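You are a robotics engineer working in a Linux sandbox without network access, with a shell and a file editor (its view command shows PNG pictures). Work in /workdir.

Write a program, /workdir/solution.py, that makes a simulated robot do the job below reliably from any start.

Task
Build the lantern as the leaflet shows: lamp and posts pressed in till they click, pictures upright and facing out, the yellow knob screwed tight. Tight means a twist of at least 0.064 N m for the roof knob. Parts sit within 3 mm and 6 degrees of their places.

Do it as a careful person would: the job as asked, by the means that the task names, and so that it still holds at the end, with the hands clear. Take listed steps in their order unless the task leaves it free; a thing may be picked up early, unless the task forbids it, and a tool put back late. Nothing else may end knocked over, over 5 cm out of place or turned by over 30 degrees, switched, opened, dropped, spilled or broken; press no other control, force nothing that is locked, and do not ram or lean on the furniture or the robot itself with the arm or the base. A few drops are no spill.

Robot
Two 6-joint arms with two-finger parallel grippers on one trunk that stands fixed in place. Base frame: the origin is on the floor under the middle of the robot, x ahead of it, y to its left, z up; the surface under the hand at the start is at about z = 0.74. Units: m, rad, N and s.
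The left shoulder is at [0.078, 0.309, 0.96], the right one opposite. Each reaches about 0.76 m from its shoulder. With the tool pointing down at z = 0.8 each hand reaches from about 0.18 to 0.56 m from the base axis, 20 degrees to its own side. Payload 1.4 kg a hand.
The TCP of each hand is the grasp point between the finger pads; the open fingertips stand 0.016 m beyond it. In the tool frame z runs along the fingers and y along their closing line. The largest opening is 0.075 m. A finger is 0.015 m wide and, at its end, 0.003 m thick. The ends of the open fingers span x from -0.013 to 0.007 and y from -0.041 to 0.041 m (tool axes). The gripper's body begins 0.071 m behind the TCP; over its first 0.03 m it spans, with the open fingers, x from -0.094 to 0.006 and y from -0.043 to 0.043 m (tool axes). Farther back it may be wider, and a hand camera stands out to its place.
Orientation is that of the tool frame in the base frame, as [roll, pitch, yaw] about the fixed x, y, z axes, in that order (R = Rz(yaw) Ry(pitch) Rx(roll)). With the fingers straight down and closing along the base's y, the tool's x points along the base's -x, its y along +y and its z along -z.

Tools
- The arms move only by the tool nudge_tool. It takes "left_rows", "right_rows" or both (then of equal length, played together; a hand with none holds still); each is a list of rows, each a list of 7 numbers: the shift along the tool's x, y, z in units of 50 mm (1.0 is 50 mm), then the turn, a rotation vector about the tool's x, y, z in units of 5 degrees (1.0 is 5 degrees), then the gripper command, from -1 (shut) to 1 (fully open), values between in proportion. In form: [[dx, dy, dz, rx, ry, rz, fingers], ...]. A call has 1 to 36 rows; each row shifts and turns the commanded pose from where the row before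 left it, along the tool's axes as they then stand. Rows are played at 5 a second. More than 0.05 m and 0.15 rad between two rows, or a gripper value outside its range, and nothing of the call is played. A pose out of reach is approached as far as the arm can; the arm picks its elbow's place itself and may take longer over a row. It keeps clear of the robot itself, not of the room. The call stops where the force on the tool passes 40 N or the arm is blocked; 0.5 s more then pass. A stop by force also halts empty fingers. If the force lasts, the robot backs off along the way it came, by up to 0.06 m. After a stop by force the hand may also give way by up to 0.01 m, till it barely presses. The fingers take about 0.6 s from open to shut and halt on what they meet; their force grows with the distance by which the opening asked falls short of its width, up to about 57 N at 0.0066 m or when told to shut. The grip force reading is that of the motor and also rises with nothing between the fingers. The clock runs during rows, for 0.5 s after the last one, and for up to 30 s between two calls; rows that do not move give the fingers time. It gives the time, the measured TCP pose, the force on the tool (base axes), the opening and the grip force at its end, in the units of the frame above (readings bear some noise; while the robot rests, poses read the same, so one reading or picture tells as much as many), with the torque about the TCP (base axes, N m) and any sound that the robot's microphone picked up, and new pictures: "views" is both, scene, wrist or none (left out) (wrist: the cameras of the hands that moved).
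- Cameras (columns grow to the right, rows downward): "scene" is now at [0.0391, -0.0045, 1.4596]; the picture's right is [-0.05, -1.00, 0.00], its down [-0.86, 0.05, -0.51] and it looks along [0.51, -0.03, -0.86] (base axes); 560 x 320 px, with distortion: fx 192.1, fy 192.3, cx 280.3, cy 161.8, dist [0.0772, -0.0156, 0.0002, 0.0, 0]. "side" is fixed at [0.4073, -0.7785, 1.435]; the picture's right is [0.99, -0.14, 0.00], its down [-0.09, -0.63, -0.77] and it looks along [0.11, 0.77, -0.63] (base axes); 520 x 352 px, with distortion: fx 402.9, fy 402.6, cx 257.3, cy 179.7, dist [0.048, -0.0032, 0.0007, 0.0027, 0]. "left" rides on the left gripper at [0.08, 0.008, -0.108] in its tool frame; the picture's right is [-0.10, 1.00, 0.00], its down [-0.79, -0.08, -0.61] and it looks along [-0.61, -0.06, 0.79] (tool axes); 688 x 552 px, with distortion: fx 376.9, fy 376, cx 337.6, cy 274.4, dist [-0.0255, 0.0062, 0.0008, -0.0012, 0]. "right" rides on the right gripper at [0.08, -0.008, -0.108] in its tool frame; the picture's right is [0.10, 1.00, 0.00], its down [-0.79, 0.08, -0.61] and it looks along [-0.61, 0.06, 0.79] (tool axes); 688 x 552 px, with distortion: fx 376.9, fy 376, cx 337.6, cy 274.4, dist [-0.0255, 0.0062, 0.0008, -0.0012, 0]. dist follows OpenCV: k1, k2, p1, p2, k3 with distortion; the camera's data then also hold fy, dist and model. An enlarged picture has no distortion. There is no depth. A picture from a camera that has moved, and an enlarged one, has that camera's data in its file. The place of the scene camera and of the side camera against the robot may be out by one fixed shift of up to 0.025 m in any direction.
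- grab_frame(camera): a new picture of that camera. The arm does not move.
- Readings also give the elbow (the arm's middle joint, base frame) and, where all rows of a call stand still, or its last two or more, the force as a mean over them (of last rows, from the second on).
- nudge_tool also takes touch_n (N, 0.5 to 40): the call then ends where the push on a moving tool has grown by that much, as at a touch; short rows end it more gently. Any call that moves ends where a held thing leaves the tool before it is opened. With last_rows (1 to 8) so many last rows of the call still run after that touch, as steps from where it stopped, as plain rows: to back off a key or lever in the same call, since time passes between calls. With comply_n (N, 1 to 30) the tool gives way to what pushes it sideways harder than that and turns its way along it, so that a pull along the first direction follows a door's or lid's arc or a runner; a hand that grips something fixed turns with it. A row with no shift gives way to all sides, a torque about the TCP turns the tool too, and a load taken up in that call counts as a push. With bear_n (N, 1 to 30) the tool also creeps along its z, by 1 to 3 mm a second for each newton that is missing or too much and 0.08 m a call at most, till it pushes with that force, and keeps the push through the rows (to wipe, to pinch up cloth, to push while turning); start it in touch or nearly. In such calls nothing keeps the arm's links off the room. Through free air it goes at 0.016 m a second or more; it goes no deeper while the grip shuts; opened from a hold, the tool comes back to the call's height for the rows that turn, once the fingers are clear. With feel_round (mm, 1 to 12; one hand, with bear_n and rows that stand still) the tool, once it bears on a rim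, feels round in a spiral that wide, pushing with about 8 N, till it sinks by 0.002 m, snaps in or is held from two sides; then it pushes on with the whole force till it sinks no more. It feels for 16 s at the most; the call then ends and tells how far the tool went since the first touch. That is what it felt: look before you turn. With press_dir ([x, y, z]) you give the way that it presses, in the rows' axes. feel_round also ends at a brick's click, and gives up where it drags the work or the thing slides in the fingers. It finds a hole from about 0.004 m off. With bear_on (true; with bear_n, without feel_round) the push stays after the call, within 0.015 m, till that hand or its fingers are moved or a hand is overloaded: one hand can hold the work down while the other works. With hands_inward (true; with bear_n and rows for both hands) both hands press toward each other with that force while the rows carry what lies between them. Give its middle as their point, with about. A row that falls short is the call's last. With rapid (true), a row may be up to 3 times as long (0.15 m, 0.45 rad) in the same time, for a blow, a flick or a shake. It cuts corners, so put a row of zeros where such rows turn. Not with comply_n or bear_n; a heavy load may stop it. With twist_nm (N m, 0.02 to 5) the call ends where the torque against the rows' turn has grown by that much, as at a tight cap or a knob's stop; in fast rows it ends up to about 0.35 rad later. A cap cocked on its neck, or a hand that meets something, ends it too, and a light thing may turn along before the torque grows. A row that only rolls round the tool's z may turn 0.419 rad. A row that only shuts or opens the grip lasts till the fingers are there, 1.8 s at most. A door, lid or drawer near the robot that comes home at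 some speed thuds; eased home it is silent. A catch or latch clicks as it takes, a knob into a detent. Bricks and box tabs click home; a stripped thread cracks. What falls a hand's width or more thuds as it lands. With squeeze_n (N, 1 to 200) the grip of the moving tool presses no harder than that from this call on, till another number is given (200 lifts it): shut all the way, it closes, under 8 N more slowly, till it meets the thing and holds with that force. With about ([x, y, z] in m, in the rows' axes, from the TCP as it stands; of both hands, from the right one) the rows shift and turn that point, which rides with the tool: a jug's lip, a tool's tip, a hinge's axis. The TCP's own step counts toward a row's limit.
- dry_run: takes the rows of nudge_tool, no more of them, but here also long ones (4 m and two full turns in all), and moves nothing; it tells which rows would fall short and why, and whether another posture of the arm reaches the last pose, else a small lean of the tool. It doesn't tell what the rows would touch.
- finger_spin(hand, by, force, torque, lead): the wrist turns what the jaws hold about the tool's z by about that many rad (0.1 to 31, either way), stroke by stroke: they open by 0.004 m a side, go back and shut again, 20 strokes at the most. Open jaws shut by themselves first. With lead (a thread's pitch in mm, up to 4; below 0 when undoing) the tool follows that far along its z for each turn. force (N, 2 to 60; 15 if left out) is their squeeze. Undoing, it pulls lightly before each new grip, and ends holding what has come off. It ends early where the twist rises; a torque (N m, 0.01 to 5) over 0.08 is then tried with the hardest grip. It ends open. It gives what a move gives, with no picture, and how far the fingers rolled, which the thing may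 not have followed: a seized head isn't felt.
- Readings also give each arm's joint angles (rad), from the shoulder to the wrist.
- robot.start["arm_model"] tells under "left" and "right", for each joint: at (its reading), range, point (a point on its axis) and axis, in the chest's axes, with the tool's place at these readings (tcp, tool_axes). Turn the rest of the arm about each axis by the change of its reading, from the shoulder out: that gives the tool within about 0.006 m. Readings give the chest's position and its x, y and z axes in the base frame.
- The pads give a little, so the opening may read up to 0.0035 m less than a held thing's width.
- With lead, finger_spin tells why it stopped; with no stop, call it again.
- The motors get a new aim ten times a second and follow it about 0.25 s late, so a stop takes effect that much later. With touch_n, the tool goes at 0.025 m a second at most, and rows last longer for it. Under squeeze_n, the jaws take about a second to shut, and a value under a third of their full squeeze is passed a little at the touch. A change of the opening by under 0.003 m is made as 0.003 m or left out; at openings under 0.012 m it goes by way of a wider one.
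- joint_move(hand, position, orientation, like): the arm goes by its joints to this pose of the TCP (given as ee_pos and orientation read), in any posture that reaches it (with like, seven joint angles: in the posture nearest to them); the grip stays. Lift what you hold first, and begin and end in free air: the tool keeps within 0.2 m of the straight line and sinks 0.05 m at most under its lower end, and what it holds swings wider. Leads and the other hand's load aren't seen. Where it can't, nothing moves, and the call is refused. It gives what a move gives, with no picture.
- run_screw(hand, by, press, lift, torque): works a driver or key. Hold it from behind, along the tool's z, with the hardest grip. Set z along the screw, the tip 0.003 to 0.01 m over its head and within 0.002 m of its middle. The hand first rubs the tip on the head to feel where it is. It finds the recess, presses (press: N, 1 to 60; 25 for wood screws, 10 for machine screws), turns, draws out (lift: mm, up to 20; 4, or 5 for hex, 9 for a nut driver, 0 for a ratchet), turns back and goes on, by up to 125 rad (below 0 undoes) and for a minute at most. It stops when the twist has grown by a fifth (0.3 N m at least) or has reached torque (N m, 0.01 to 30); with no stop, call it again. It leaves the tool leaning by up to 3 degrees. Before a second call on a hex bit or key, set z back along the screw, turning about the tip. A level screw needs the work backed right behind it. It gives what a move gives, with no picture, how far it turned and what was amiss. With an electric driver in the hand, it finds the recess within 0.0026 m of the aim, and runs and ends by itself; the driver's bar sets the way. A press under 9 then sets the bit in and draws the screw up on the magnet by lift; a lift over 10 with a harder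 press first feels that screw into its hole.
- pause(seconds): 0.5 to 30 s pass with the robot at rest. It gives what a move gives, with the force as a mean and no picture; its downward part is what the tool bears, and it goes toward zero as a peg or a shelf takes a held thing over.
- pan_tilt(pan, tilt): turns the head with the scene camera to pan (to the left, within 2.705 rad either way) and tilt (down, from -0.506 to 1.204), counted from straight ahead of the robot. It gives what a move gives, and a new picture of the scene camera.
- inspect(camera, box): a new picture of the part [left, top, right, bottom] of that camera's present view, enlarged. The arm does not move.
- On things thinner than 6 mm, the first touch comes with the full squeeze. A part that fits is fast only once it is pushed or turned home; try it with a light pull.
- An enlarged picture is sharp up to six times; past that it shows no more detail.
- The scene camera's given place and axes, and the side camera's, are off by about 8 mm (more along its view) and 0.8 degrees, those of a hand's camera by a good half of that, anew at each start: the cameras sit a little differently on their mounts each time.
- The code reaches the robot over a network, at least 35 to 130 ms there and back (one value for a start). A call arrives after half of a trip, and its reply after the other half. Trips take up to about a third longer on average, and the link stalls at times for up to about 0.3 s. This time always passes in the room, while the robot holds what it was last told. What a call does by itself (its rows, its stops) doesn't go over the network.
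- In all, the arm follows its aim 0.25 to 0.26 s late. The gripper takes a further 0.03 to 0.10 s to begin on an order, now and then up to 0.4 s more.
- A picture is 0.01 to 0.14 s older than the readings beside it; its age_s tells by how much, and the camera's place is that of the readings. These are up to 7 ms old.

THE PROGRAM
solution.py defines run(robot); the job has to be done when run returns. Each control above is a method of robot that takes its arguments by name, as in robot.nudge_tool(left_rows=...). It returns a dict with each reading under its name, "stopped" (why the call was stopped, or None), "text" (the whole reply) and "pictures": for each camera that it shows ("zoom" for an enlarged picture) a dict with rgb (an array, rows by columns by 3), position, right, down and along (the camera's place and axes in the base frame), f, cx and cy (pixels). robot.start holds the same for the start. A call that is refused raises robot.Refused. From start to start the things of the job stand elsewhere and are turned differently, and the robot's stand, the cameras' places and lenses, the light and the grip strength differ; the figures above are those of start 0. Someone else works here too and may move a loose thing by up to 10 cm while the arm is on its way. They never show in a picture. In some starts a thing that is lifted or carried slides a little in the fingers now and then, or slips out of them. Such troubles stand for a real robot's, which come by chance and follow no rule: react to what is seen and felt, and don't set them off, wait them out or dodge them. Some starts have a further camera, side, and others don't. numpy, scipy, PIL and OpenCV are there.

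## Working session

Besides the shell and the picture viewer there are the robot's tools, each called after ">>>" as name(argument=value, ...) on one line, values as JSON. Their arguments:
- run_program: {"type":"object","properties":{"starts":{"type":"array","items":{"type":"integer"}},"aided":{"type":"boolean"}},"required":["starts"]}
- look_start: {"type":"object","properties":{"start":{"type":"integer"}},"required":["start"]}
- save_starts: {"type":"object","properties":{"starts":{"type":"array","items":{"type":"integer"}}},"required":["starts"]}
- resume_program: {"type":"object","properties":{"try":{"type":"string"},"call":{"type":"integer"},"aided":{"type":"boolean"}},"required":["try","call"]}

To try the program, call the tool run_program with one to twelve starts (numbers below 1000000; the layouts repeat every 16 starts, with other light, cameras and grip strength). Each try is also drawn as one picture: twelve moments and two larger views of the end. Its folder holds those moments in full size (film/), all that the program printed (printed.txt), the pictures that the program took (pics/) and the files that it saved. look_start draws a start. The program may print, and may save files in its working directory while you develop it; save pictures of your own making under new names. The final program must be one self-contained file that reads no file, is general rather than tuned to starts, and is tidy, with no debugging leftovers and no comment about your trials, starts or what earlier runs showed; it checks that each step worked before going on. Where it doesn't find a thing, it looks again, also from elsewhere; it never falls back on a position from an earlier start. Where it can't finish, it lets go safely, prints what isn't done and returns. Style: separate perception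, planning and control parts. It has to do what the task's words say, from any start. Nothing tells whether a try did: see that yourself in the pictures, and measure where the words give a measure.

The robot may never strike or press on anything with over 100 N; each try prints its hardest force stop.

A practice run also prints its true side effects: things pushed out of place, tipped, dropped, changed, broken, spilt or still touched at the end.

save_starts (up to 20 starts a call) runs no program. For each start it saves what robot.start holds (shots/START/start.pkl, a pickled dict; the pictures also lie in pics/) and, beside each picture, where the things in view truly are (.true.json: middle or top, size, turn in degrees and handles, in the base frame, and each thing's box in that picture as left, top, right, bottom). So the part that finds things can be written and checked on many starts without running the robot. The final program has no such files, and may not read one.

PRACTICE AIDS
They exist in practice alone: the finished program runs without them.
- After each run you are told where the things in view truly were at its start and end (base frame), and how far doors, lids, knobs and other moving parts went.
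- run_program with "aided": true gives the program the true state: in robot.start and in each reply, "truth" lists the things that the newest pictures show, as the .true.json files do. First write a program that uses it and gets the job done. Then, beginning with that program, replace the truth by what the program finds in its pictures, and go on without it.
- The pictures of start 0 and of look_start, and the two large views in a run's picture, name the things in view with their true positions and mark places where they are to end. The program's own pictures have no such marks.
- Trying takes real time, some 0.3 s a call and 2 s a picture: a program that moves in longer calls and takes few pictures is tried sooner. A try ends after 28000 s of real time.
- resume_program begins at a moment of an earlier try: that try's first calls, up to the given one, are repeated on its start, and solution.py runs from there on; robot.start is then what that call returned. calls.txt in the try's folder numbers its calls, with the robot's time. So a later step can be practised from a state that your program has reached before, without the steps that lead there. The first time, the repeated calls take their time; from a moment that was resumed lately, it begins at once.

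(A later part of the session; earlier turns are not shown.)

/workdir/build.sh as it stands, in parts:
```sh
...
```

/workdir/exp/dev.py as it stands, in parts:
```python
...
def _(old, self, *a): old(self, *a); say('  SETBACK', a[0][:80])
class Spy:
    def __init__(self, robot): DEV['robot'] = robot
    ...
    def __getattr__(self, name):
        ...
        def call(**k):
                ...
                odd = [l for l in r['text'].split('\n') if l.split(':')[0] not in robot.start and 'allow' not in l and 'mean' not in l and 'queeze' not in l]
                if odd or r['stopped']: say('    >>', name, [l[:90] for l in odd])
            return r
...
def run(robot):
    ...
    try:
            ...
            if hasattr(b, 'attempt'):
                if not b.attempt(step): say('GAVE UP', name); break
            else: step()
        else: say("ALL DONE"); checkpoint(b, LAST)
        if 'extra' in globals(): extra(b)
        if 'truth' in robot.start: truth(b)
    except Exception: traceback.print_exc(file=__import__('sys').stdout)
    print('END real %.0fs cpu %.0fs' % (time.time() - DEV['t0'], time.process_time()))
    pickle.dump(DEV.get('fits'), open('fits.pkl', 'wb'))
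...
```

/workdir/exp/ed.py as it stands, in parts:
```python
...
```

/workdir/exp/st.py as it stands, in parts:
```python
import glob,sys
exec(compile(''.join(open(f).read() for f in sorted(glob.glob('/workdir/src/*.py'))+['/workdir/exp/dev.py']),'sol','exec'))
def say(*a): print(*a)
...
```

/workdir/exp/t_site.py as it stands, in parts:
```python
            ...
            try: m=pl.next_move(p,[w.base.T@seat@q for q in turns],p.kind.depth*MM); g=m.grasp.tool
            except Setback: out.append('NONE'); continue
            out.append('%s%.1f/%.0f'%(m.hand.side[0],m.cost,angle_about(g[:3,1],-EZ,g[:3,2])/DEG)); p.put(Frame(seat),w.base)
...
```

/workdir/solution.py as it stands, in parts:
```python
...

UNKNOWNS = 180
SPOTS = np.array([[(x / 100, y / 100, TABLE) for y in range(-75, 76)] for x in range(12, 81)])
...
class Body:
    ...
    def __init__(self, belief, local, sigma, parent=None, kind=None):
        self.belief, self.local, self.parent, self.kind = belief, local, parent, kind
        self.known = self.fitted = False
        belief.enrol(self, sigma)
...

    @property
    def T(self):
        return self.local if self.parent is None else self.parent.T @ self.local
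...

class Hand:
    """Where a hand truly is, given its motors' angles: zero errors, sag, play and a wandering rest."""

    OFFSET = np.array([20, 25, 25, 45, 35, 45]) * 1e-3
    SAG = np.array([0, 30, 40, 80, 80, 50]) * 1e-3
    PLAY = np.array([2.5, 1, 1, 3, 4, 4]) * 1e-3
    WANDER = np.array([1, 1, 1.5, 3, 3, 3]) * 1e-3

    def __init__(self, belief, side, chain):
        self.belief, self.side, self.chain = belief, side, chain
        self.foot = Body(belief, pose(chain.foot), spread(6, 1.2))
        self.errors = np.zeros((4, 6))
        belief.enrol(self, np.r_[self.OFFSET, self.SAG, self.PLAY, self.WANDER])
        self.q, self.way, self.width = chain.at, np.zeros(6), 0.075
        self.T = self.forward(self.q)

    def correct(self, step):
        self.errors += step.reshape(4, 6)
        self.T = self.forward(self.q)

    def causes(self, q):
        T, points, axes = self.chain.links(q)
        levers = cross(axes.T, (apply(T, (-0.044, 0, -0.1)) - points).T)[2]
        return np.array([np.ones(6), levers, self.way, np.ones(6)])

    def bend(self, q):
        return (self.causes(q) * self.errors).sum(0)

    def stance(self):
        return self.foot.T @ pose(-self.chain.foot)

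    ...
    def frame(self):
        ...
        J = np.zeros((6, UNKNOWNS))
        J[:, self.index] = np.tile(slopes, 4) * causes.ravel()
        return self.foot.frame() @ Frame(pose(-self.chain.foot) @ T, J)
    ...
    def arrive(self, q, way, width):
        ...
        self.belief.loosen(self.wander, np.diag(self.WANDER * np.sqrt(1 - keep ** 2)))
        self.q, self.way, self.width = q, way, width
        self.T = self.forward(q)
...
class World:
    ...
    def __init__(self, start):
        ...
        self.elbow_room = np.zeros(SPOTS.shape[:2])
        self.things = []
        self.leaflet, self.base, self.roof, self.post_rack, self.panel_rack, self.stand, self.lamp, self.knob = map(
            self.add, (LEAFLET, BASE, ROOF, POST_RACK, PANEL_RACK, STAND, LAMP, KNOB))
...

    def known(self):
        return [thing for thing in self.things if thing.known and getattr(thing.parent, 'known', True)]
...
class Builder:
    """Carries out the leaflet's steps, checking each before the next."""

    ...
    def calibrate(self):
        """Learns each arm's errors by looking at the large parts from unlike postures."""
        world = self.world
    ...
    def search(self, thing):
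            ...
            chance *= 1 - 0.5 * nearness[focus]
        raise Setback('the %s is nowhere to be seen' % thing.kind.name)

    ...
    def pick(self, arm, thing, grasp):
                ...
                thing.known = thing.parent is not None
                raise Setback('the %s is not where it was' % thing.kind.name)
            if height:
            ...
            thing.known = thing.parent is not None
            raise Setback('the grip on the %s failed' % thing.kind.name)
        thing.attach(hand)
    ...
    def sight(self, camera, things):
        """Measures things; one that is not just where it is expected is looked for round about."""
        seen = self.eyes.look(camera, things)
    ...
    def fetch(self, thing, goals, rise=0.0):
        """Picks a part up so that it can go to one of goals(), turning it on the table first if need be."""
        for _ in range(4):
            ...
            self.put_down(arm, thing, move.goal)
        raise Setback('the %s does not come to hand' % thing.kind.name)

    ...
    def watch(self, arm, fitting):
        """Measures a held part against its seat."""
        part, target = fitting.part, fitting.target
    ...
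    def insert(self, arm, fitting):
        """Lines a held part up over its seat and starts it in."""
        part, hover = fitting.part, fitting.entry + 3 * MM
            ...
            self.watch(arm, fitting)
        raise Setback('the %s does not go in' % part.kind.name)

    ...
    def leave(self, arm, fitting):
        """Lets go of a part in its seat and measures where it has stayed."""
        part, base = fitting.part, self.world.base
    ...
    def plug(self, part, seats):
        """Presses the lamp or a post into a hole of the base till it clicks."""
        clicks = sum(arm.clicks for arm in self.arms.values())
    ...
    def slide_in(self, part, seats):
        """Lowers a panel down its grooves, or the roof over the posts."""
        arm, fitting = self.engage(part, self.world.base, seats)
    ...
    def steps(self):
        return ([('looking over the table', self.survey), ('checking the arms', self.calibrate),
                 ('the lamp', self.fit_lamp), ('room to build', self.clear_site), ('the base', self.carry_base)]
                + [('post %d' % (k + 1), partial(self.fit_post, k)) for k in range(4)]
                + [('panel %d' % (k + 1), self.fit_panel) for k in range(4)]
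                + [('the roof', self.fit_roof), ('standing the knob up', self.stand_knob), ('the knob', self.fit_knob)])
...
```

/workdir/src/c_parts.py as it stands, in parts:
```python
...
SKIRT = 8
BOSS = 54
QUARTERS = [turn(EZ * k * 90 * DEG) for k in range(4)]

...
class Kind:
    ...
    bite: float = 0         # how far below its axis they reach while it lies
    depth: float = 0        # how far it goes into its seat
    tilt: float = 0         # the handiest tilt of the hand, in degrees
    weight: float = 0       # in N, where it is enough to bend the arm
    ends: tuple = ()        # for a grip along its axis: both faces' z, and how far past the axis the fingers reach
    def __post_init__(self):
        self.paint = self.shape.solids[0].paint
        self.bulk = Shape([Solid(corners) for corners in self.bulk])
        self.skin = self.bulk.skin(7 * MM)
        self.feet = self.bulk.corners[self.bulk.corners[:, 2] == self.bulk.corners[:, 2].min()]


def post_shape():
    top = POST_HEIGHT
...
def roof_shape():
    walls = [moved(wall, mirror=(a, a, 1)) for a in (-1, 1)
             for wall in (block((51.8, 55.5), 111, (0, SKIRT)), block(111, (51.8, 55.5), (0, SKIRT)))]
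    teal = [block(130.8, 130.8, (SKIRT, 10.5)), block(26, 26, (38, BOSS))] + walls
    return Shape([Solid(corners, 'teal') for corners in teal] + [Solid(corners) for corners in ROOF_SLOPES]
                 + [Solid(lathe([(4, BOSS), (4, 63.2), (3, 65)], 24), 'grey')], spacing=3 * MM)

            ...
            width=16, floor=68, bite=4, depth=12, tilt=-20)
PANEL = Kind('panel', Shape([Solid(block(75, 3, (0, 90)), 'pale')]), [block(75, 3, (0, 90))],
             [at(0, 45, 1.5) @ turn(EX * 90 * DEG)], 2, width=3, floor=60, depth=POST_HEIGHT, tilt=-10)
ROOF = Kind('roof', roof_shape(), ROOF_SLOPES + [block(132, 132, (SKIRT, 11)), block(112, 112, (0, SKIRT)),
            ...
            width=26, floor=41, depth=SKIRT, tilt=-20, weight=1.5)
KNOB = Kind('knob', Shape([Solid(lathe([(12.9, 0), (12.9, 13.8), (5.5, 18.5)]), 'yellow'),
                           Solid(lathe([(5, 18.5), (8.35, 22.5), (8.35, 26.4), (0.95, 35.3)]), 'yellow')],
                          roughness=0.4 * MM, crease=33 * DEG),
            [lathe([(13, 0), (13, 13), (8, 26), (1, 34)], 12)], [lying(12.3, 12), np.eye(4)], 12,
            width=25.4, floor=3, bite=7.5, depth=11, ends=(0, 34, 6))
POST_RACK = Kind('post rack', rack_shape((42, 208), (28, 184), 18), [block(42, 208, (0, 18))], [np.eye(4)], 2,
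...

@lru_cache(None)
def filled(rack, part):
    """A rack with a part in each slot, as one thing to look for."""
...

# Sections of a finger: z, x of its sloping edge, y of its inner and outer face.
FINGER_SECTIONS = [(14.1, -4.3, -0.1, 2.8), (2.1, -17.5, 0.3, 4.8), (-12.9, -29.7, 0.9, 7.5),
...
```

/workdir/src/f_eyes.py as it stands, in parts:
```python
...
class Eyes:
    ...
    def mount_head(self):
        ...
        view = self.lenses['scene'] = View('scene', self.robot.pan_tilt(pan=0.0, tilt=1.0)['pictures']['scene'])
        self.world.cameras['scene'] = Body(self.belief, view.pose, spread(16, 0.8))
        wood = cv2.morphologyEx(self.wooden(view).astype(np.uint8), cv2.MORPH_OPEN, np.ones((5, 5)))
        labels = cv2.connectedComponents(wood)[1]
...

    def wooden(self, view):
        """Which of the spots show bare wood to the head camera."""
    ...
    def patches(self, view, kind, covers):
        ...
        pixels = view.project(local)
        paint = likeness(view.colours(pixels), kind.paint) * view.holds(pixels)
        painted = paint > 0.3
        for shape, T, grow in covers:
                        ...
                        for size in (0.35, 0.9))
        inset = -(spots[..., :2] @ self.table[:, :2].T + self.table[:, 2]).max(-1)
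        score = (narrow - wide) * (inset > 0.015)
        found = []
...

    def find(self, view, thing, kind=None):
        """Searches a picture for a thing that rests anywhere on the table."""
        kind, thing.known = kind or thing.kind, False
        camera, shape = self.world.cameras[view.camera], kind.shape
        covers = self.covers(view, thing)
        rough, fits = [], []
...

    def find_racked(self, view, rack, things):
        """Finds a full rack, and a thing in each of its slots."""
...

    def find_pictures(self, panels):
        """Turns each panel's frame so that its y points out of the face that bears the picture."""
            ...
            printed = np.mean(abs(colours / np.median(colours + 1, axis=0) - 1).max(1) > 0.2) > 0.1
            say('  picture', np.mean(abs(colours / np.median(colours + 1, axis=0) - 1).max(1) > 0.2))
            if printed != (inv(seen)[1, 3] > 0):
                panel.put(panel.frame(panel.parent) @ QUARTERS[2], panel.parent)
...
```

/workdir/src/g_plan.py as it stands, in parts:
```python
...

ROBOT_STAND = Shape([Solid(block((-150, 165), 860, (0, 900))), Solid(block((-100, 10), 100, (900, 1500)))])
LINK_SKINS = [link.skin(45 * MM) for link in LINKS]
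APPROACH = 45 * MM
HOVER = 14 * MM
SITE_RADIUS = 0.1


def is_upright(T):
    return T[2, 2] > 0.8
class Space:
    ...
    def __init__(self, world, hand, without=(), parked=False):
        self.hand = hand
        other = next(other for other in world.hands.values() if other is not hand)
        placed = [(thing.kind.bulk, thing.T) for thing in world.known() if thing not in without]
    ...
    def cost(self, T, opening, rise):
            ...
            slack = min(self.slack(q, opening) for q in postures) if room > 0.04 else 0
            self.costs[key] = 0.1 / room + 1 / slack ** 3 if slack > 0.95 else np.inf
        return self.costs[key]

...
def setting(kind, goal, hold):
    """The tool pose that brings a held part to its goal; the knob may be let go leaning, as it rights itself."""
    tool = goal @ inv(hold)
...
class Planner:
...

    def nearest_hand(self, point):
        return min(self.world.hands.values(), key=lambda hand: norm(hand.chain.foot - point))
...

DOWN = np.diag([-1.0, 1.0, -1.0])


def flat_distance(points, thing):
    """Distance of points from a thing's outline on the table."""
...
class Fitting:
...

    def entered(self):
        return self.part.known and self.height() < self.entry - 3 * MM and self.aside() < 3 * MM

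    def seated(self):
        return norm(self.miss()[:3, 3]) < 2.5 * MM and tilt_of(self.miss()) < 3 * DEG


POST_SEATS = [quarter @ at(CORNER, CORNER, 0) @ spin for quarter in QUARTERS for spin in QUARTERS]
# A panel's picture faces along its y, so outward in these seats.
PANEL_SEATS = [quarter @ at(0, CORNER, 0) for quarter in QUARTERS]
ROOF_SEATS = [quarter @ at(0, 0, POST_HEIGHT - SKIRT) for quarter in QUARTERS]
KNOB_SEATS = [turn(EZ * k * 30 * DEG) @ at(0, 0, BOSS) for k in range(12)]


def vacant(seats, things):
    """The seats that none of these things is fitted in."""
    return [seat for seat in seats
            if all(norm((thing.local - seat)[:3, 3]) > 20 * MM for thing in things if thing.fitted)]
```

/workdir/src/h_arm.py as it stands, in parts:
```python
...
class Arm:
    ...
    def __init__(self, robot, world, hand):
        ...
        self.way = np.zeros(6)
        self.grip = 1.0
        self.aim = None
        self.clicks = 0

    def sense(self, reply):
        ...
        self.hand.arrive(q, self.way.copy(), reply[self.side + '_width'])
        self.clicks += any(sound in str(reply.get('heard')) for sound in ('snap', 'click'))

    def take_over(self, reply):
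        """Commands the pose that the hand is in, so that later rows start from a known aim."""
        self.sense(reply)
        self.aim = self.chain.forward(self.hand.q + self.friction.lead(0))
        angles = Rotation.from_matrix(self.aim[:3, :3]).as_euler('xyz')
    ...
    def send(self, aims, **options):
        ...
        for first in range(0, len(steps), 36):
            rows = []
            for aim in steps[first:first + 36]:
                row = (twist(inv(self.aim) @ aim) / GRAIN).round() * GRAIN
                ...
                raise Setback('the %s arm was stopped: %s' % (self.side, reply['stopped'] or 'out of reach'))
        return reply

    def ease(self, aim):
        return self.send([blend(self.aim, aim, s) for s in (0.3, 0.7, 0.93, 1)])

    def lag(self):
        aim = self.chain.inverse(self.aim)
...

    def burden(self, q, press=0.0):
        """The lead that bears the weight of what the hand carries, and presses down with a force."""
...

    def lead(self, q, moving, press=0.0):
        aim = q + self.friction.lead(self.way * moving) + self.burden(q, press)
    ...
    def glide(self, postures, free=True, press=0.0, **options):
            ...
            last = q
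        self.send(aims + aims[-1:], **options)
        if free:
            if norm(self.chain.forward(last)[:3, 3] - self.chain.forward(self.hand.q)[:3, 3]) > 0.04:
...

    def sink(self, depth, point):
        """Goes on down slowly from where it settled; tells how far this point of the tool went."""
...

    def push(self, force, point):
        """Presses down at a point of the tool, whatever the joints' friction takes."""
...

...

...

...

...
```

```bash
cd /workdir && cp -r src src_v1 && python - <<'E'
exec(open('/workdir/exp/ed.py').read())
P='src/c_parts.py'
sub(P,'BOSS = 54\n','BOSS = 54.3\n')
sub(P,"""    depth: float = 0        # how far it goes into its seat
""","""    depth: float = 0        # how far it goes into its seat
    started: float = 3      # how far in it is once it stands by itself
""")
sub(P,"""        self.paint = self.shape.solids[0].paint
""","""        self.paints = [self.shape.solids[0].paint]
""")
sub(P,"""        self.feet = self.bulk.corners[self.bulk.corners[:, 2] == self.bulk.corners[:, 2].min()]
""","""        feet = self.bulk.corners[self.bulk.corners[:, 2] == self.bulk.corners[:, 2].min()]
        self.feet = feet if self.sides <= 4 else feet.mean(0, keepdims=True)
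        self.spins = [turn(EZ * k * 2 * np.pi / self.sides) for k in range(self.sides)]
""")
sub(P,"block((51.8, 55.5), 111, (0, SKIRT)), block(111, (51.8, 55.5), (0, SKIRT))","block((52, 55.8), 111.6, (0, SKIRT)), block(111.6, (52, 55.8), (0, SKIRT))")
sub(P,"block(130.8, 130.8, (SKIRT, 10.5))","block(131.5, 131.5, (SKIRT, 10.55))")
sub(P,"(4, 63.2), (3, 65)","(4, 63.5), (3, 65.3)")
sub(P,"""PANEL = Kind('panel', Shape([Solid(block(75, 3, (0, 90)), 'pale')]), [block(75, 3, (0, 90))],
             [at""","""PANEL = Kind('panel', Shape([Solid(block(75, 3, (3, 90)) + block(69, 3, (0, 3)), 'pale')]), [block(75, 3, (0, 90))],
             [at""")
sub(P,"[(12.9, 0), (12.9, 13.8), (5.5, 18.5)]","[(13, 0), (13, 13.9), (5.5, 18.6)]")
sub(P,"[(5, 18.5), (8.35, 22.5), (8.35, 26.4), (0.95, 35.3)]","[(5, 18.6), (8.4, 22.6), (8.4, 26.6), (1, 35.5)]")
sub(P,"depth=11, ends","depth=11, started=1.7, ends")
between(P,'@lru_cache(None)\ndef filled','# Sections of a finger','''def laden(kind, riders, yaw):
    """A thing with others (kind and pose) riding on it, turned by about yaw, as one thing to look for."""
    parts = [Solid(apply(T, rider.bulk.solids[0].corners) / MM, rider.paints[0]) for rider, T in riders]
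    shape = Shape(parts + kind.shape.solids, spacing=4 * MM)
    whole = Kind(kind.name, shape, [shape.corners / MM], [turn(EZ * (yaw - np.pi / kind.sides)) @ kind.rests[0]],
                 kind.sides)
    whole.paints = {solid.paint for solid in shape.solids} - {'grey', None}
    return whole


''')

P='src/e_world.py'
sub(P,'UNKNOWNS = 180','UNKNOWNS = 186')
sub(P,"self.known = self.fitted = False","self.known = self.clicked = self.fitted = False")
between(P,'class Hand:','    def stance','''class Hand:
    """Where a hand truly is, given its motors' angles: zero errors, sag, play, a wandering rest and bend by load."""

    OFFSET = np.array([20, 25, 25, 45, 35, 45]) * 1e-3
    SAG = np.array([0, 30, 40, 80, 80, 50]) * 1e-3
    PLAY = np.array([2.5, 1, 1, 3, 4, 4]) * 1e-3
    WANDER = np.array([1, 1, 1.5, 3, 3, 3]) * 1e-3
    FLEX = np.array([3, 8, 8, 10, 8, 5]) * 1e-3

    def __init__(self, belief, side, chain):
        self.belief, self.side, self.chain = belief, side, chain
        self.foot = Body(belief, pose(chain.foot), spread(6, 1.2))
        self.errors = np.zeros((5, 6))
        belief.enrol(self, np.r_[self.OFFSET, self.SAG, self.PLAY, self.WANDER, np.zeros(6)])
        self.q, self.way, self.width, self.strain = chain.at, np.zeros(6), 0.075, 0
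        self.T = self.forward(self.q)

    def correct(self, step):
        self.errors += step.reshape(5, 6)
        self.T = self.forward(self.q)

    def causes(self, q):
        T, points, axes = self.chain.links(q)
        levers = cross(axes.T, (apply(T, (-0.044, 0, -0.1)) - points).T)[2]
        return np.array([np.ones(6), levers, self.way, np.ones(6), np.ones(6)])

    def bend(self, q):
        return (self.causes(q) * self.errors).sum(0)

''')
sub(P,"np.tile(slopes, 4)","np.tile(slopes, 5)")
between(P,'    @property\n    def wander','        self.q, self.way, self.width = q, way, width','''    def fade(self, row, keep, sigma):
        """Keeps only a share of one row of errors; the rest is unknown anew."""
        index = slice(self.index.start + 6 * row, self.index.start + 6 * row + 6)
        self.errors[row] *= keep
        self.belief.rewrite(index, (np.eye(UNKNOWNS)[index].T * keep).T)
        self.belief.loosen(index, np.diag(sigma * np.sqrt(1 - keep ** 2)))

    def bear(self, strain):
        """Allows for the arm's bend: strain runs from 0 when it is free and empty to 1 when it presses."""
        if strain != self.strain or strain == 1:
            self.fade(4, 0.7 * (strain == self.strain), self.FLEX * strain)
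        self.strain = strain

    def arrive(self, q, way, width):
        travel = abs(q - self.q).max()
        change = (travel / 0.4 + 0.01) * (travel > 0.0015) + 0.15 * abs(way - self.way) ** 2
        self.fade(3, np.exp(-change), self.WANDER)
''')
between(P,"        self.things = []\n","    def known","""        self.things, self.mishaps = [], []
        self.leaflet, self.base, self.roof, self.post_rack, self.panel_rack, self.stand, self.lamp, self.knob = map(
            self.add, (LEAFLET, BASE, ROOF, POST_RACK, PANEL_RACK, STAND, LAMP, KNOB))
        self.posts, self.panels = self.fill(self.post_rack, POST), self.fill(self.panel_rack, PANEL)

    def add(self, kind):
        self.things.append(Body(self.belief, np.eye(4), np.zeros(6), kind=kind))
        return self.things[-1]

    def fill(self, rack, kind):
        parts = [self.add(kind) for _ in rack.kind.slots]
        for part, slot in zip(parts, rack.kind.slots):
            part.put(Frame(slot), rack)
            part.loosen(spread((0.5, 0.5, 0.3), 1), part.T)
            part.known = True
        return parts

""")
s=open(P).read()+'''
    def release(self, part):
        """Notes that a part is out of the hand; returns it, or the base if that hung from it."""
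        lowest = self.base if self.base.parent is part else part
        lowest.attach(None)
        if lowest is not part:
            part.attach(lowest)
        return lowest
'''
open(P,'w').write(s)

P='src/f_eyes.py'
sub(P,"""        self.world.cameras['scene'] = Body(self.belief, view.pose, spread(16, 0.8))
""","""        if 'scene' not in self.world.cameras:
            self.world.cameras['scene'] = Body(self.belief, view.pose, spread(16, 0.8))
""")
sub(P,"""    def wooden(self, view):""","""    def inset(self, spots):
        \"\"\"How far within the table's edge these spots are.\"\"\"
        return -(spots[..., :2] @ self.table[:, :2].T + self.table[:, 2]).max(-1)

    def wooden(self, view):""")
sub(P,"""        inset = -(spots[..., :2] @ self.table[:, :2].T + self.table[:, 2]).max(-1)
        score = (narrow - wide) * (inset > 0.015)""","""        score = (narrow - wide) * (self.inset(spots) > 0.015)""")
sub(P,"""        paint = likeness(view.colours(pixels), kind.paint) * view.holds(pixels)
""","""        paint = np.max([likeness(view.colours(pixels), paint) for paint in kind.paints], axis=0) * view.holds(pixels)
""")
between(P,"    def find(self","        camera, shape = self.world.cameras[view.camera], kind.shape\n        covers = self.covers",'''    def find(self, view, thing):
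        """Searches a picture for a thing that rests anywhere on the table."""
        riders = [(other.kind, inv(thing.T) @ other.T) for other in self.world.things
                  if other.known and other.rides_on(thing)]
        kind, thing.known = laden(thing.kind, riders, yaw_of(thing.T)) if riders else thing.kind, False
''')
between(P,"    def find_racked","    def find_pictures","")
sub(P,"""            say('  picture', np.mean(abs(colours / np.median(colours + 1, axis=0) - 1).max(1) > 0.2))
""","")

P='src/g_plan.py'
sub(P,"""ROBOT_STAND = Shape([Solid(block((-150, 165), 860, (0, 900))), Solid(block((-100, 10), 100, (900, 1500)))])
""","""ROBOT_STAND = Shape([Solid(block((-150, 165), 860, (0, 900))), Solid(block((-100, 10), 100, (900, 1500))),
                     Solid(block((-30, 135), 750, (900, 1040)))])
""")
sub(P,"""        self.hand = hand
        other =""","""        self.hand, self.mishaps = hand, world.mishaps
        other =""")
sub(P,"""            self.costs[key] = 0.1 / room + 1 / slack ** 3 if slack > 0.95 else np.inf
""","""            failures = sum(norm((T - old)[:3, 3]) < 0.12 and norm(rotvec(inv(old) @ T)) < 0.2 for old in self.mishaps)
            self.costs[key] = 0.1 / room + 1 / slack ** 3 + 0.3 * failures ** 2 if slack > 0.95 else np.inf
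""")
sub(P,"""    def nearest_hand(self""",'''    def onward(self, thing, goals, rise, planned):
        """The best goal for a part as it now sits in the fingers."""
        spaces = [space for space in self.spaces(thing) if space.hand is thing.parent]
        move = Transfer(spaces, thing.kind, goals, rise).ending(spaces[0], thing.local, planned.grasp.width)
        return move.goal if np.isfinite(move.cost) else planned.goal

    def stroke(self, hand, knob):
        """The headings through which a hand at the knob can turn it clockwise without letting go."""
        space, yaws = Space(self.world, hand), [yaw_of(hand.T)]
        for step in (STROKE_STEP, -STROKE_STEP):
            while len(yaws) < 50 and space.room(hand.inverse(on_knob(knob, yaws[-1] + step))) > 0.05:
                yaws.append(yaws[-1] + step)
            yaws.reverse()
        spare = max(len(yaws) - 35, 0)
        return yaws[::-1][spare // 2:][:35]

    def nearest_hand(self''')
sub(P,"SITE_RADIUS = 0.1\n","SITE_RADIUS = 0.1\nSTROKE_STEP = 0.095\nDOWN = np.diag([-1.0, 1.0, -1.0])\n")
sub(P,"""DOWN = np.diag([-1.0, 1.0, -1.0])


def flat_distance""",'''def on_knob(knob, yaw):
    """The tool pose that turns an upright knob about its axis."""
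    return pose(apply(knob.T, EZ * (KNOB.floor * MM + FINGER_END[0, 2])), rot(EZ * (yaw + np.pi)) @ DOWN)


def flat_distance''')
between(P,"    def entered(self)","def vacant",'''    def entered(self):
        return self.part.known and self.height() < self.entry - self.part.kind.started * MM and self.aside() < 3 * MM

    def seated(self, tolerance):
        return self.entered() and self.height() < tolerance and tilt_of(self.miss()) < 3 * DEG

    def assume(self, height, sigma):
        """Takes it that the part stands about this high in its seat."""
        self.part.put(Frame(raised(self.seat, max(height, 0))), self.target)
        self.part.loosen(sigma, self.part.T)


POST_SEATS = [quarter @ at(CORNER, CORNER, 0) @ spin for quarter in QUARTERS for spin in POST.spins]
# A panel's picture faces along its y, so outward in these seats.
PANEL_SEATS = [quarter @ at(0, CORNER, 0) for quarter in QUARTERS]
ROOF_SEATS = [spin @ at(0, 0, POST_HEIGHT - SKIRT) for spin in ROOF.spins]
KNOB_SEATS = [spin @ at(0, 0, BOSS) for spin in KNOB.spins]
SEATS = {LAMP: LAMP.spins, POST: POST_SEATS, PANEL: PANEL_SEATS, ROOF: ROOF_SEATS, KNOB: KNOB_SEATS}


''')
s=open(P).read(); s=s[:s.index('def vacant')]+'''def berths(world, part):
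    """The things that can take a part, each with its vacant seats: the lantern first, then the part's rack."""
    kind = part.kind
    holders = [(world.roof if kind is KNOB else world.base, SEATS[kind])] if kind in SEATS else []
    if rack := {POST: world.post_rack, PANEL: world.panel_rack}.get(kind):
        holders.append((rack, [slot @ spin for slot in rack.kind.slots for spin in kind.spins]))
    others = [other for other in world.known() if other.kind is kind and other is not part]
    return [(holder, [seat for seat in seats
                      if all(norm((other.T - holder.T @ seat)[:3, 3]) > 20 * MM for other in others)])
            for holder, seats in holders]
'''
open(P,'w').write(s)

P='src/h_arm.py'
sub(P,"""        self.grip = 1.0
        self.aim = None
        self.clicks = 0
""","""        self.grip, self.shut_width = 1.0, 0.0
        self.aim = None
""")
sub(P,"""        self.clicks += any(sound in str(reply.get('heard')) for sound in ('snap', 'click'))
""","""        if part := self.world.held_by(self.hand):
            part.clicked |= any(sound in str(reply.get('heard')) for sound in ('snap', 'click'))
""")
between(P,"            rows = []\n","            self.sense(reply)\n            if reply","""            rows, aim = [], self.aim
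            for step in steps[first:first + 36]:
                row = (twist(inv(aim) @ step) / GRAIN).round() * GRAIN
                rows.append((row / spread(50, 5)).tolist() + [self.grip])
                aim = aim @ untwist(row)
            reply = self.robot.nudge_tool(**{self.side + '_rows': rows}, **options)
            self.aim = aim
""")
sub(P,"""        return reply

    def ease(self, aim):
        return self.send(""","""
    def ease(self, aim):
        self.hand.bear(1)
        self.send(""")
between(P,"    def burden","    def lead(self, q","""    def weight(self):
        return sum(thing.kind.weight for thing in self.world.with_riders(self.hand))

    def burden(self, q, press=0.0):
        \"\"\"The lead that bears the weight of what the hand carries, and presses down with a force.\"\"\"
        return (self.weight() - press) * self.chain.jacobian(q)[2] / STIFFNESS

""")
sub(P,"""        self.send(aims + aims[-1:], **options)
""","""        self.hand.bear(self.weight() / 6 if free else 1)
        self.send(aims + aims[-1:], **options)
""")
between(P,"    def sink","    def push","""    def sink(self, depth):
        \"\"\"Goes on down slowly from where it settled.\"\"\"
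        aim, step = self.hand.q + self.lag(), self.upward(self.hand.T)
        self.hand.bear(1)
        self.send([self.chain.forward(aim - step * s) for s in np.linspace(0, depth, int(abs(depth) / MM) + 3)[1:]])

""")
sub(P,"        return self.ease(self.lead(self.hand.q - force","        self.ease(self.lead(self.hand.q - force")
sub(P,"    def relax(self):",'''    def turn(self, tools):
        """Turns a screw cap through these tool poses, bearing on it; tells whether it began to resist."""
        try:
            self.glide([self.posture(T) for T in tools], free=False, press=3.0, twist_nm=0.15)
        except Setback as stop:
            if 'torque' not in str(stop):
                raise
            return True
        return False

    def wring(self, torque):
        """Twists clockwise by the last joint's spring; tells how much of the torque is still resisted after that."""
        self.way[5] = 1
        self.ease(self.lead(self.hand.q + LAST_JOINT * torque / STIFFNESS, LAST_JOINT))
        return STIFFNESS[5] * (self.lag() - self.friction.lead(self.way))[5]

    def relax(self):''')
sub(P,"GRAIN =","LAST_JOINT = np.array([0, 0, 0, 0, 0, 1])\nGRAIN =")
between(P,"    def close","    def withdraw",'''    def close(self, *forces):
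        """Shuts with each of these forces in turn; tells the opening in mm."""
        self.grip = -1.0
        for force in forces:
            self.send([self.aim] * 2, squeeze_n=force)
        self.shut_width = self.hand.width
        return self.hand.width / MM

    def holds(self):
        return self.grip == -1 and self.hand.width > 0.55 * self.shut_width

''')
sub(P,"""    def park(self):
        if distance_between(self.hand.T, parking(self.hand)) > 0.04:
""","""    def parked(self):
        return distance_between(self.hand.T, parking(self.hand)) < 0.04

    def park(self):
        if not self.parked():
""")
E
cat > src/i_task.py <<'E'


# ---------------------------------------------------------------- the job

GENTLE, FIRM = 20, 200
TIGHT = 0.25


class Builder:
    """Carries out the leaflet's steps, checking each before the next."""

    def __init__(self, robot):
        self.robot = robot
        self.world = World(robot.start)
        self.eyes = Eyes(robot, self.world)
        self.planner = Planner(self.world)
        self.arms = {hand: Arm(robot, self.world, hand) for hand in self.world.hands.values()}
        self.move = self.origin = None

    # ---- getting to know the table

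    def survey(self):
        world, eyes = self.world, self.eyes
        for arm in self.arms.values():
            arm.take_over(self.robot.pause(seconds=0.5))
            arm.withdraw()
        view = eyes.mount_head()
        for thing in (world.leaflet, world.roof, world.base, world.post_rack, world.panel_rack, world.stand,
                      world.lamp, world.knob):
            eyes.find(view, thing)
        eyes.map_table(view)
        if not (world.base.known or world.roof.known):
            raise Setback('the kit is not in sight')

    def calibrate(self):
        """Learns each arm's errors by looking at the large parts from unlike postures."""
        marks = [thing for thing in (self.world.base, self.world.roof) if thing.known]
        for hand, arm in self.arms.items():
            mounted = self.eyes.mount_wrist(arm.side)
            nearest = min(marks, key=lambda thing: norm(thing.middle - hand.chain.foot))
            visited = []
            for margin in (60, 45, 35, 30):
                mark = nearest if len(visited) % 2 else marks[0]
                postures = self.planner.viewpoints(hand, mark.middle, margin * MM)
                if postures:
                    visited.append(max(postures, key=lambda q: min([norm(q - old) for old in visited],
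                                                                   default=-norm(q - hand.q))))
                    arm.travel(visited[-1], 0.8 * margin * MM)
                    mounted = mounted or self.eyes.mount_wrist(arm.side)
                    view = self.eyes.picture(arm.side)
                    for thing in [mark] + [other for other in marks if other is not mark]:
                        self.eyes.measure(view, thing)
            arm.park()

    def take_stock(self):
        world = self.world
        for thing in (world.base, world.roof, world.post_rack, world.panel_rack, world.lamp, world.knob):
            if not thing.known:
                self.locate(thing)
        self.eyes.find_pictures(world.panels)
        self.planner.choose_site()

    def park(self, but=None):
        for arm in self.arms.values():
            if arm is not but:
                arm.park()

    def spot(self, thing):
        """Checks with the head's camera that a thing is where it was, and else looks over the table for it."""
        if not thing.known or self.eyes.look('scene', [thing])[0] is False:
            self.park()
            thing.known = self.in_berth(thing) or self.eyes.find(self.eyes.picture('scene'), thing)
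        return thing.known

    def in_berth(self, part):
        """Whether a lost part has fallen into a seat or slot that it was over."""
        last = part.frame()
        for holder, seats in berths(self.world, part):
            fitting = Fitting(part, holder, seats, last.T)
            if fitting.aside() < 12 * MM:
                fitting.assume(0, spread((1, 1, 5), 3))
                if self.eyes.look('scene', [part])[0]:
                    return True
                part.put(last)
        return False

    def locate(self, thing):
        if not self.spot(thing):
            self.search(thing)

    def review(self, but=None):
        """Checks on the loose things, which someone else may have moved."""
        for thing in (self.world.base, self.world.roof, self.world.lamp, self.world.knob):
            if thing.parent is None and thing is not but:
                self.spot(thing)

    def search(self, thing):
        """Looks with the hands' cameras, first where the head's camera doesn't see bare table."""
        world, eyes = self.world, self.eyes
        reach = np.min([np.linalg.norm((SPOTS - hand.chain.foot)[..., :2], axis=2) for hand in self.arms], axis=0)
        free = np.all([reach < 0.62, eyes.inset(SPOTS) > 0.01, (np.indices(reach.shape) % 2).all(0)]
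                      + [flat_distance(SPOTS, other) > 0.01 for other in world.known()], axis=0)
        spots, chance = SPOTS[free] + EZ * 15 * MM, np.where(eyes.wooden(eyes.picture('scene')), 0.03, 1.0)[free]
        nearness = np.exp(-((spots[:, None] - spots) ** 2).sum(-1) / 0.08 ** 2)
        for _ in range(8):
            focus = (nearness @ chance).argmax()
            hand = self.planner.nearest_hand(spots[focus])
            mount = world.cameras[hand.side].local
            sights = [(q, eyes.in_sight(hand.side, hand.forward(q) @ mount, spots, 15 * MM)[1])
                      for q in self.planner.viewpoints(hand, spots[focus], 25 * MM)]
            if sights:
                q, seen = max(sights, key=lambda sight: (chance * nearness[focus] ** 0.3)[sight[1]].sum())
                self.park(but=self.arms[hand])
                self.arms[hand].open(WIDEST)
                self.arms[hand].travel(q, 20 * MM)
                if eyes.find(eyes.picture(hand.side), thing):
                    return self.park()
                chance[seen] *= 0.1
            chance *= 1 - 0.5 * nearness[focus]
        raise Setback('the %s is nowhere to be seen' % thing.kind.name)

    # ---- handling parts

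    def reach_for(self, thing, move):
        """Brings the open fingers round a part, aiming by close looks at it; returns the arm."""
        arm, grasp = self.arms[move.hand], move.grasp
        relative = inv(footing(thing.T)) @ grasp.tool
        self.park(but=arm)
        arm.open(grasp.width + grasp.gape)
        arm.travel(arm.posture(raised(grasp.tool, APPROACH)))
        if self.sight(arm.side, [thing])[0] is False and not thing.fitted:
            thing.known = False
            raise Setback('the %s is not where it was' % thing.kind.name)
        arm.settle(raised(footing(thing.T) @ relative, APPROACH - 10 * MM), 2.5 * MM)
        arm.line(raised(footing(thing.T) @ relative, 10 * MM), pace=0.3)
        arm.settle(footing(thing.T) @ relative, 1.3 * MM)
        self.eyes.look(arm.side, [thing])
        arm.settle(footing(thing.T) @ relative, 1.3 * MM)
        return arm

    def pick(self, thing, move):
        """Takes hold of a part; returns the arm."""
        arm = self.reach_for(thing, move)
        self.move, self.origin = move, thing.T
        if not -min(5, move.grasp.width / 2) < arm.close(GENTLE, FIRM) - move.grasp.width < 2:
            arm.open(max(move.grasp.width, arm.hand.width / MM) + move.grasp.gape)
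            thing.known = thing.fitted
            raise Setback('the grip on the %s failed' % thing.kind.name)
        thing.attach(arm.hand)
        thing.local = squared_up(thing.kind, thing.local)
        thing.loosen(spread((0.4, 1, 0.4), (2, 1, 2)), arm.hand.T)
        return arm

    def let_go(self, arm, part, gape):
        """Opens and lifts the hand; returns what was set down."""
        arm.relax()
        arm.open(arm.hand.width / MM + gape)
        lowest = self.world.release(part)
        arm.rise(APPROACH)
        return lowest

    def sight(self, camera, things):
        """Measures things; one that is not just where it is expected is looked for round about."""
        seen = self.eyes.look(camera, things)
        for k, thing in enumerate(things):
            if seen[k] is False and (not thing.fitted or thing.parent in self.arms):
                thing.loosen(spread(4, 4), pose(thing.middle))
                seen[k] = self.eyes.look(camera, [thing], 20 * MM)[0]
        return seen

    def check_hold(self, arm, part, *others):
        """Measures how a part sits in the fingers, and other things with it."""
        if not arm.holds():
            raise Setback('the %s slipped out of the fingers' % part.kind.name)
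        part.loosen(spread(0.1, 0.3), arm.hand.T)
        return self.sight(arm.side, [part, *others])

    def put_down(self, arm, part, goal):
        """Sets a held part on the table, or the base that hangs from it."""
        arm.travel(arm.posture(raised(setting(part.kind, goal, part.local), 25 * MM)))
        self.check_hold(arm, part)
        tool = setting(part.kind, goal, part.local)
        arm.settle(raised(tool, 8 * MM), 3 * MM)
        arm.sink((arm.hand.T - tool)[2, 3] + 2 * MM)
        resting = self.let_go(arm, part, 14)
        resting.loosen(spread(2, 10 if resting is part else 4), pose(resting.middle))
        resting.rest()
        resting.known = self.eyes.look(arm.side, [resting])[0] is not False

    def fetch(self, part, goals, rise=0.0):
        """Picks a part up so that it can go to one of goals(), turning it on the table first if need be."""
        for _ in range(4):
            if part.parent not in self.arms:
                if part.parent is None or not part.known:
                    self.review(but=part)
                    self.locate(part)
                self.pick(part, self.planner.next_move(part, goals(), rise)).rise(APPROACH)
            arm = self.arms[part.parent]
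            self.check_hold(arm, part)
            if self.move.final:
                return arm, self.planner.onward(part, goals(), rise, self.move)
            self.put_down(arm, part, self.move.goal)
        raise Setback('the %s does not come to hand' % part.kind.name)

    def shift(self, part, way=None):
        """Brings a loose part to a free spot, resting in the given way or as it does now."""
        way = pose([*-part.middle[:2], -TABLE]) @ part.T if way is None else way
        arm, goal = self.fetch(part, lambda: self.planner.resting_places(part, way))
        self.put_down(arm, part, goal)

    # ---- fitting parts

    def watch(self, arm, fitting):
        """Measures a held part against its seat."""
        part, target = fitting.part, fitting.target
        guides = [post for post in self.world.posts
                  if part.kind is PANEL and norm((post.local - fitting.seat)[:3, 3]) < 1.2 * CORNER * MM]
        if not any(self.check_hold(arm, part, target, *guides)[1:]):
            self.sight('scene', [target, part])

    def insert(self, arm, fitting):
        """Lines a held part up over its seat and starts it in."""
        part, base = fitting.part, self.world.base
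        arm.travel(arm.posture(fitting.tool(fitting.entry + HOVER)))
        for _ in range(4):
            self.watch(arm, fitting)
            for _ in range(5):
                arm.settle(fitting.tool(fitting.entry + 3 * MM), 0.7 * MM, fitting.foot())
                self.watch(arm, fitting)
                if fitting.aside() < 1.0 * MM:
                    break
            arm.sink(fitting.height() - fitting.entry + 4 * MM)
            for force in (3, 5):
                if fitting.height() > fitting.entry - 6 * MM:
                    arm.push(force, fitting.foot())
            base.loosen(spread((0.5, 0.5, 0), (0, 0, 0.5)), base.T)
            part.loosen(spread(0.3, 1), arm.hand.T)
            self.watch(arm, fitting)
            if fitting.entered():
                return
            arm.relax()
            arm.rise(10 * MM)
        raise Setback('the %s does not go in' % part.kind.name)

    def start_in(self, part):
        """Brings a part to a vacant seat of the lantern and starts it in, unless it stands in one already."""
        target, seats = berths(self.world, part)[0]
        if not part.known:
            self.locate(part)
        fitting = Fitting(part, target, seats, part.T)
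        if not fitting.entered():
            self.locate(self.world.base)
            arm, goal = self.fetch(part, lambda: [target.T @ seat for seat in seats], fitting.entry)
            fitting, part.clicked = Fitting(part, target, seats, goal), False
            self.insert(arm, fitting)
        return fitting

    def hold_from_above(self, fitting):
        """Returns an arm that holds a started part so that it can push it home."""
        part = fitting.part
        if part.parent in self.arms and tilt_of(part.local) < 145 * DEG:
            self.leave(fitting)
        return self.arms.get(part.parent) or self.pick(part, self.planner.next_move(part, [part.T]))

    def leave(self, fitting):
        """Lets go of a part in its seat and measures where it has stayed."""
        part, base, height = fitting.part, self.world.base, fitting.height()
        arm = self.arms[part.parent]
        self.let_go(arm, part, 12)
        fitting.assume(height, spread((0.7, 0.7, 1.5), 1.5))
        base.loosen(spread((1, 1, 0), (0, 0, 1)), base.T)
        part.known = any(self.sight(camera, [fitting.target, part])[1] for camera in (arm.side, 'scene'))
        if not (part.clicked or fitting.entered()):
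            raise Setback('the %s has not stayed in its seat' % part.kind.name)

    def plug(self, part):
        """Presses the lamp or a post into a hole of the base till it clicks."""
        fitting = self.start_in(part)
        arm = self.hold_from_above(fitting)
        for force in (6, 12, 17, 22, 26, 30, 34):
            if not part.clicked:
                arm.push(force, fitting.foot())
        self.leave(fitting)
        if not (part.clicked or fitting.seated(0.4 * MM)):
            raise Setback('the %s has not clicked' % part.kind.name)
        fitting.assume(0, spread(0.25, 0.4))
        part.known = part.fitted = True

    def slide_in(self, part):
        """Lowers a panel down its grooves, or the roof over the posts."""
        fitting = self.start_in(part)
        if part.parent in self.arms or not fitting.seated(2 * MM):
            arm = self.hold_from_above(fitting)
            for _ in range(6):
                if fitting.height() > 8 * MM:
                    arm.line(fitting.tool(max(fitting.height() - 45 * MM, 0)), pace=0.15, free=False)
                    self.watch(arm, fitting)
            for force in (3, 5):
                arm.push(force, fitting.foot())
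            self.leave(fitting)
        if not fitting.seated(2 * MM):
            raise Setback('the %s is not all the way down' % part.kind.name)
        part.fitted = True

    def screw(self, fitting):
        """Turns the knob down its stud, stroke by stroke, till it is seated and resists a firm twist."""
        knob, base = fitting.part, self.world.base
        arm = self.reach_for(knob, self.planner.next_move(knob, [knob.T]))
        yaws, home = self.planner.stroke(arm.hand, knob), yaw_of(arm.hand.T)
        heights = []
        while not knob.fitted:
            self.swing(arm, knob, yaws, yaws[0])
            fitting.assume(fitting.height(), spread((0.2, 0.2, 1), 0.3))
            base.loosen(spread((0.5, 0.5, 0), (0, 0, 1)), base.T)
            knob.known = self.sight(arm.side, [fitting.target, knob])[1] is not False
            heights.append(fitting.height())
            if not knob.known or len(heights) > 4 and heights[-1] > heights[-5] - 0.4 * MM:
                raise Setback('the knob does not go down')
            arm.settle(on_knob(knob, yaws[0]), 1.5 * MM, np.zeros(3))
            arm.close(15)
            if arm.turn([on_knob(knob, yaw) for yaw in yaws[1:]]) and fitting.seated(1.8 * MM):
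                arm.close(FIRM)
                knob.fitted = [arm.wring(TIGHT) for _ in range(3)][-1] > 0.7 * TIGHT
            arm.relax()
        self.swing(arm, knob, yaws, home)
        arm.rise(APPROACH)

    def swing(self, arm, knob, yaws, yaw):
        """Takes the open fingers round the knob to another heading of the stroke."""
        arm.open(KNOB.width + 20)
        now = np.mean(yaws) + wrap(yaw_of(arm.hand.T) - np.mean(yaws))
        headings = np.linspace(now, yaw, int(abs(yaw - now) / 0.12) + 2)
        arm.glide([arm.posture(raised(on_knob(knob, heading), 3 * MM)) for heading in headings])

    # ---- the leaflet's steps

    def fit_lamp(self):
        if not self.world.lamp.fitted:
            self.plug(self.world.lamp)

    def clear_site(self):
        self.review()
        for part in (self.world.roof, self.world.knob):
            if part.parent in self.arms:
                self.put_down(self.arms[part.parent], part, self.move.goal)
            elif part.known and flat_distance(self.planner.site, part) < SITE_RADIUS:
                self.shift(part)

    def carry_base(self):
        """Lifts the base by its lamp, which tries the lamp's hold, and sets it where both arms reach over it."""
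        base, lamp = self.world.base, self.world.lamp
        if base.parent is None:
            self.fit_lamp()
            self.clear_site()
            self.locate(base)
            goals = [pose(self.planner.site) @ turn(EZ * (yaw_of(base.T) + yaw * DEG)) @ BASE.rests[0] @ lamp.local
                     for yaw in (0, -20, 20)]
            arm = self.pick(lamp, self.planner.next_move(lamp, goals))
            base.attach(lamp)
            base.loosen(spread(1.5, 2), base.T)
            arm.rise(25 * MM)
        arm = self.arms[lamp.parent]
        if self.check_hold(arm, lamp, base)[1] is False:
            base.attach(None)
            base.known = lamp.fitted = lamp.clicked = False
            raise Setback('the lamp came out of the base')
        self.put_down(arm, lamp, pose(self.planner.site, rot(EZ * yaw_of(self.move.goal))) @ BASE.rests[0])

    def fit_panel(self):
        waiting = [panel for panel in self.world.panels if not panel.fitted]
        self.slide_in(min(waiting, key=lambda panel: (panel.parent is self.world.panel_rack, panel.middle[0])))

    def fit_knob(self):
        knob = self.world.knob
        if not knob.known:
            self.locate(knob)
        if not is_upright(knob.T) or knob.parent in self.arms and tilt_of(knob.local) < 160 * DEG:
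            self.shift(knob, np.eye(4))
        fitting = self.start_in(knob)
        if knob.parent in self.arms:
            self.leave(fitting)
        self.screw(fitting)

    def steps(self):
        world = self.world
        return ([('looking over the table', self.survey), ('checking the arms', self.calibrate),
                 ('finding the parts', self.take_stock), ('the lamp', self.fit_lamp), ('the base', self.carry_base)]
                + [('post %d' % (k + 1), partial(self.plug, post)) for k, post in enumerate(world.posts)]
                + [('panel %d' % (k + 1), self.fit_panel) for k in range(len(world.panels))]
                + [('the roof', partial(self.slide_in, world.roof)), ('the knob', self.fit_knob)])

    # ---- when things go wrong

    def recover(self):
        """Takes the strain off the arms, notes what they have lost and lifts them clear."""
        for hand, arm in self.arms.items():
            part = self.world.held_by(hand)
            if part or self.world.cameras and not arm.parked():
                arm.take_over(self.robot.pause(seconds=1.0))
                self.world.mishaps.append(hand.T)
                if part and not arm.holds():
                    self.world.release(part).known, part = False, None
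                if not part and arm.grip == -1:
                    arm.open(hand.width / MM + 12)
                if not (part and part.clicked):
                    arm.rise(APPROACH)

    def attempt(self, step, tries=6):
        for count in range(tries):
            try:
                if count:
                    self.recover()
                step()
                return True
            except (Setback, self.robot.Refused) as trouble:
                print('Setback:', trouble)
        return False

    def stand_clear(self):
        """Puts back whatever is still held and parks both arms."""
        for hand, arm in self.arms.items():
            if part := self.world.held_by(hand):
                self.put_down(arm, part, self.origin)
        self.park()


def run(robot):
    builder = Builder(robot)
    left = builder.steps()
    while left and builder.attempt(left[0][1]):
        left.pop(0)
    if not builder.attempt(builder.stand_clear):
        left.append(('taking the hands clear', None))
    print('Not done: %s.' % ', '.join(name for name, _ in left) if left else 'The lantern is built.')
E
python - <<'E'
exec(open('/workdir/exp/ed.py').read())
P='/workdir/exp/dev.py'
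sub(P,"class Spy:",'''@hook(Builder, 'watch')
def _(old, self, arm, fitting):
    old(self, arm, fitting); say('  watch', twist(fitting.miss()) / spread(1, 1), 'aside %.1f' % (fitting.aside() / MM))
@hook(Builder, 'check_hold')
def _(old, self, arm, part, *o):
    L = part.local; r = old(self, arm, part, *o); d = twist(part.local @ inv(L)) / spread(1, 1)
    if abs(d).max() > 1.5 or not o: say('  hold', 'w %.1f' % (arm.hand.width / MM), d, r)
    return r
@hook(Builder, 'leave')
def _(old, self, fitting):
    try: old(self, fitting)
    finally: say('  left', fitting.part.known, fitting.part.clicked, twist(fitting.miss()) / spread(1, 1))
@hook(Arm, 'close')
def _(old, self, *a):
    r = old(self, *a); k = self.world.knob; say('  closed %.1f' % r, k.local[:3, 3] / MM if k.parent is self.world.roof else ''); return r
@hook(Arm, 'wring')
def _(old, self, *a):
    q = self.hand.q[5]; r = old(self, *a); say('  wring %.2f moved %.0f mrad' % (r, 1e3 * (self.hand.q[5] - q))); return r
@hook(Planner, 'stroke')
def _(old, self, *a):
    r = old(self, *a); say('  stroke', len(r)); return r
@hook(Builder, 'search')
def _(old, self, thing):
    say('  SEARCH', thing.kind.name); return old(self, thing)
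class Spy:''')
sub(P,"l[:90] for l in odd","l[:150] for l in odd")
sub(P,"""        if 'extra' in globals(): extra(b)
        if 'truth' in robot.start: truth(b)
""","""        if 'extra' in globals(): extra(b)
        elif LAST == 99: b.attempt(b.stand_clear)
        if 'truth' in robot.start and b.world.known(): truth(b)
""")
sub(P,"say('GAVE UP', name); break","say('GAVE UP', name); print('GAVE UP', name); break")
E
./build.sh; python exp/lint.py x; nproc; free -g | head -2; df -h /workdir | tail -1
```

```text
unused ['__reduce__', '__post_init__', '__getattr__', 'persistent_load', 'persistent_id', '__matmul__'] long [2254, 2260, 2264, 2265, 2274, 2277, 2287, 2296, 2302, 2303, 2313, 2318, 2334, 2342, 2343]
2
               total        used        free      shared  buff/cache   available
Mem:               3           0           3           0           0           3
/dev/vda        252G  2.3G   79G   3% /Traceback (most recent call last):
  File "<stdin>", line 3, in <module>
  File "<string>", line 2, in sub
FileNotFoundError: [Errno 2] No such file or directory: '/workdir//workdir/exp/dev.py'
```

```bash
cd /workdir && python - <<'E'
exec(open('/workdir/exp/ed.py').read())
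P='exp/dev.py'
sub(P,"class Spy:",'''@hook(Builder, 'watch')
def _(old, self, arm, fitting):
    old(self, arm, fitting); say('  watch', twist(fitting.miss()) / spread(1, 1), 'aside %.1f' % (fitting.aside() / MM))
@hook(Builder, 'check_hold')
def _(old, self, arm, part, *o):
    L = part.local; r = old(self, arm, part, *o); d = twist(part.local @ inv(L)) / spread(1, 1)
    if abs(d).max() > 1.5 or not o: say('  hold', 'w %.1f' % (arm.hand.width / MM), d, r)
    return r
@hook(Builder, 'leave')
def _(old, self, fitting):
    try: old(self, fitting)
    finally: say('  left', fitting.part.known, fitting.part.clicked, twist(fitting.miss()) / spread(1, 1))
@hook(Arm, 'close')
def _(old, self, *a):
    r = old(self, *a); k = self.world.knob; say('  closed %.1f' % r, k.local[:3, 3] / MM if k.parent is self.world.roof else ''); return r
@hook(Arm, 'wring')
def _(old, self, *a):
    q = self.hand.q[5]; r = old(self, *a); say('  wring %.2f moved %.0f mrad' % (r, 1e3 * (self.hand.q[5] - q))); return r
@hook(Planner, 'stroke')
def _(old, self, *a):
    r = old(self, *a); say('  stroke', len(r)); return r
@hook(Builder, 'search')
def _(old, self, thing):
    say('  SEARCH', thing.kind.name); return old(self, thing)
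class Spy:''')
sub(P,"l[:90] for l in odd","l[:150] for l in odd")
sub(P,"""        if 'extra' in globals(): extra(b)
        if 'truth' in robot.start: truth(b)
""","""        if 'extra' in globals(): extra(b)
        elif LAST == 99: b.attempt(b.stand_clear)
        if 'truth' in robot.start and b.world.known(): truth(b)
""")
sub(P,"say('GAVE UP', name); break","say('GAVE UP', name); print('GAVE UP', name); break")
E
./build.sh
```

```text
(no output)
```

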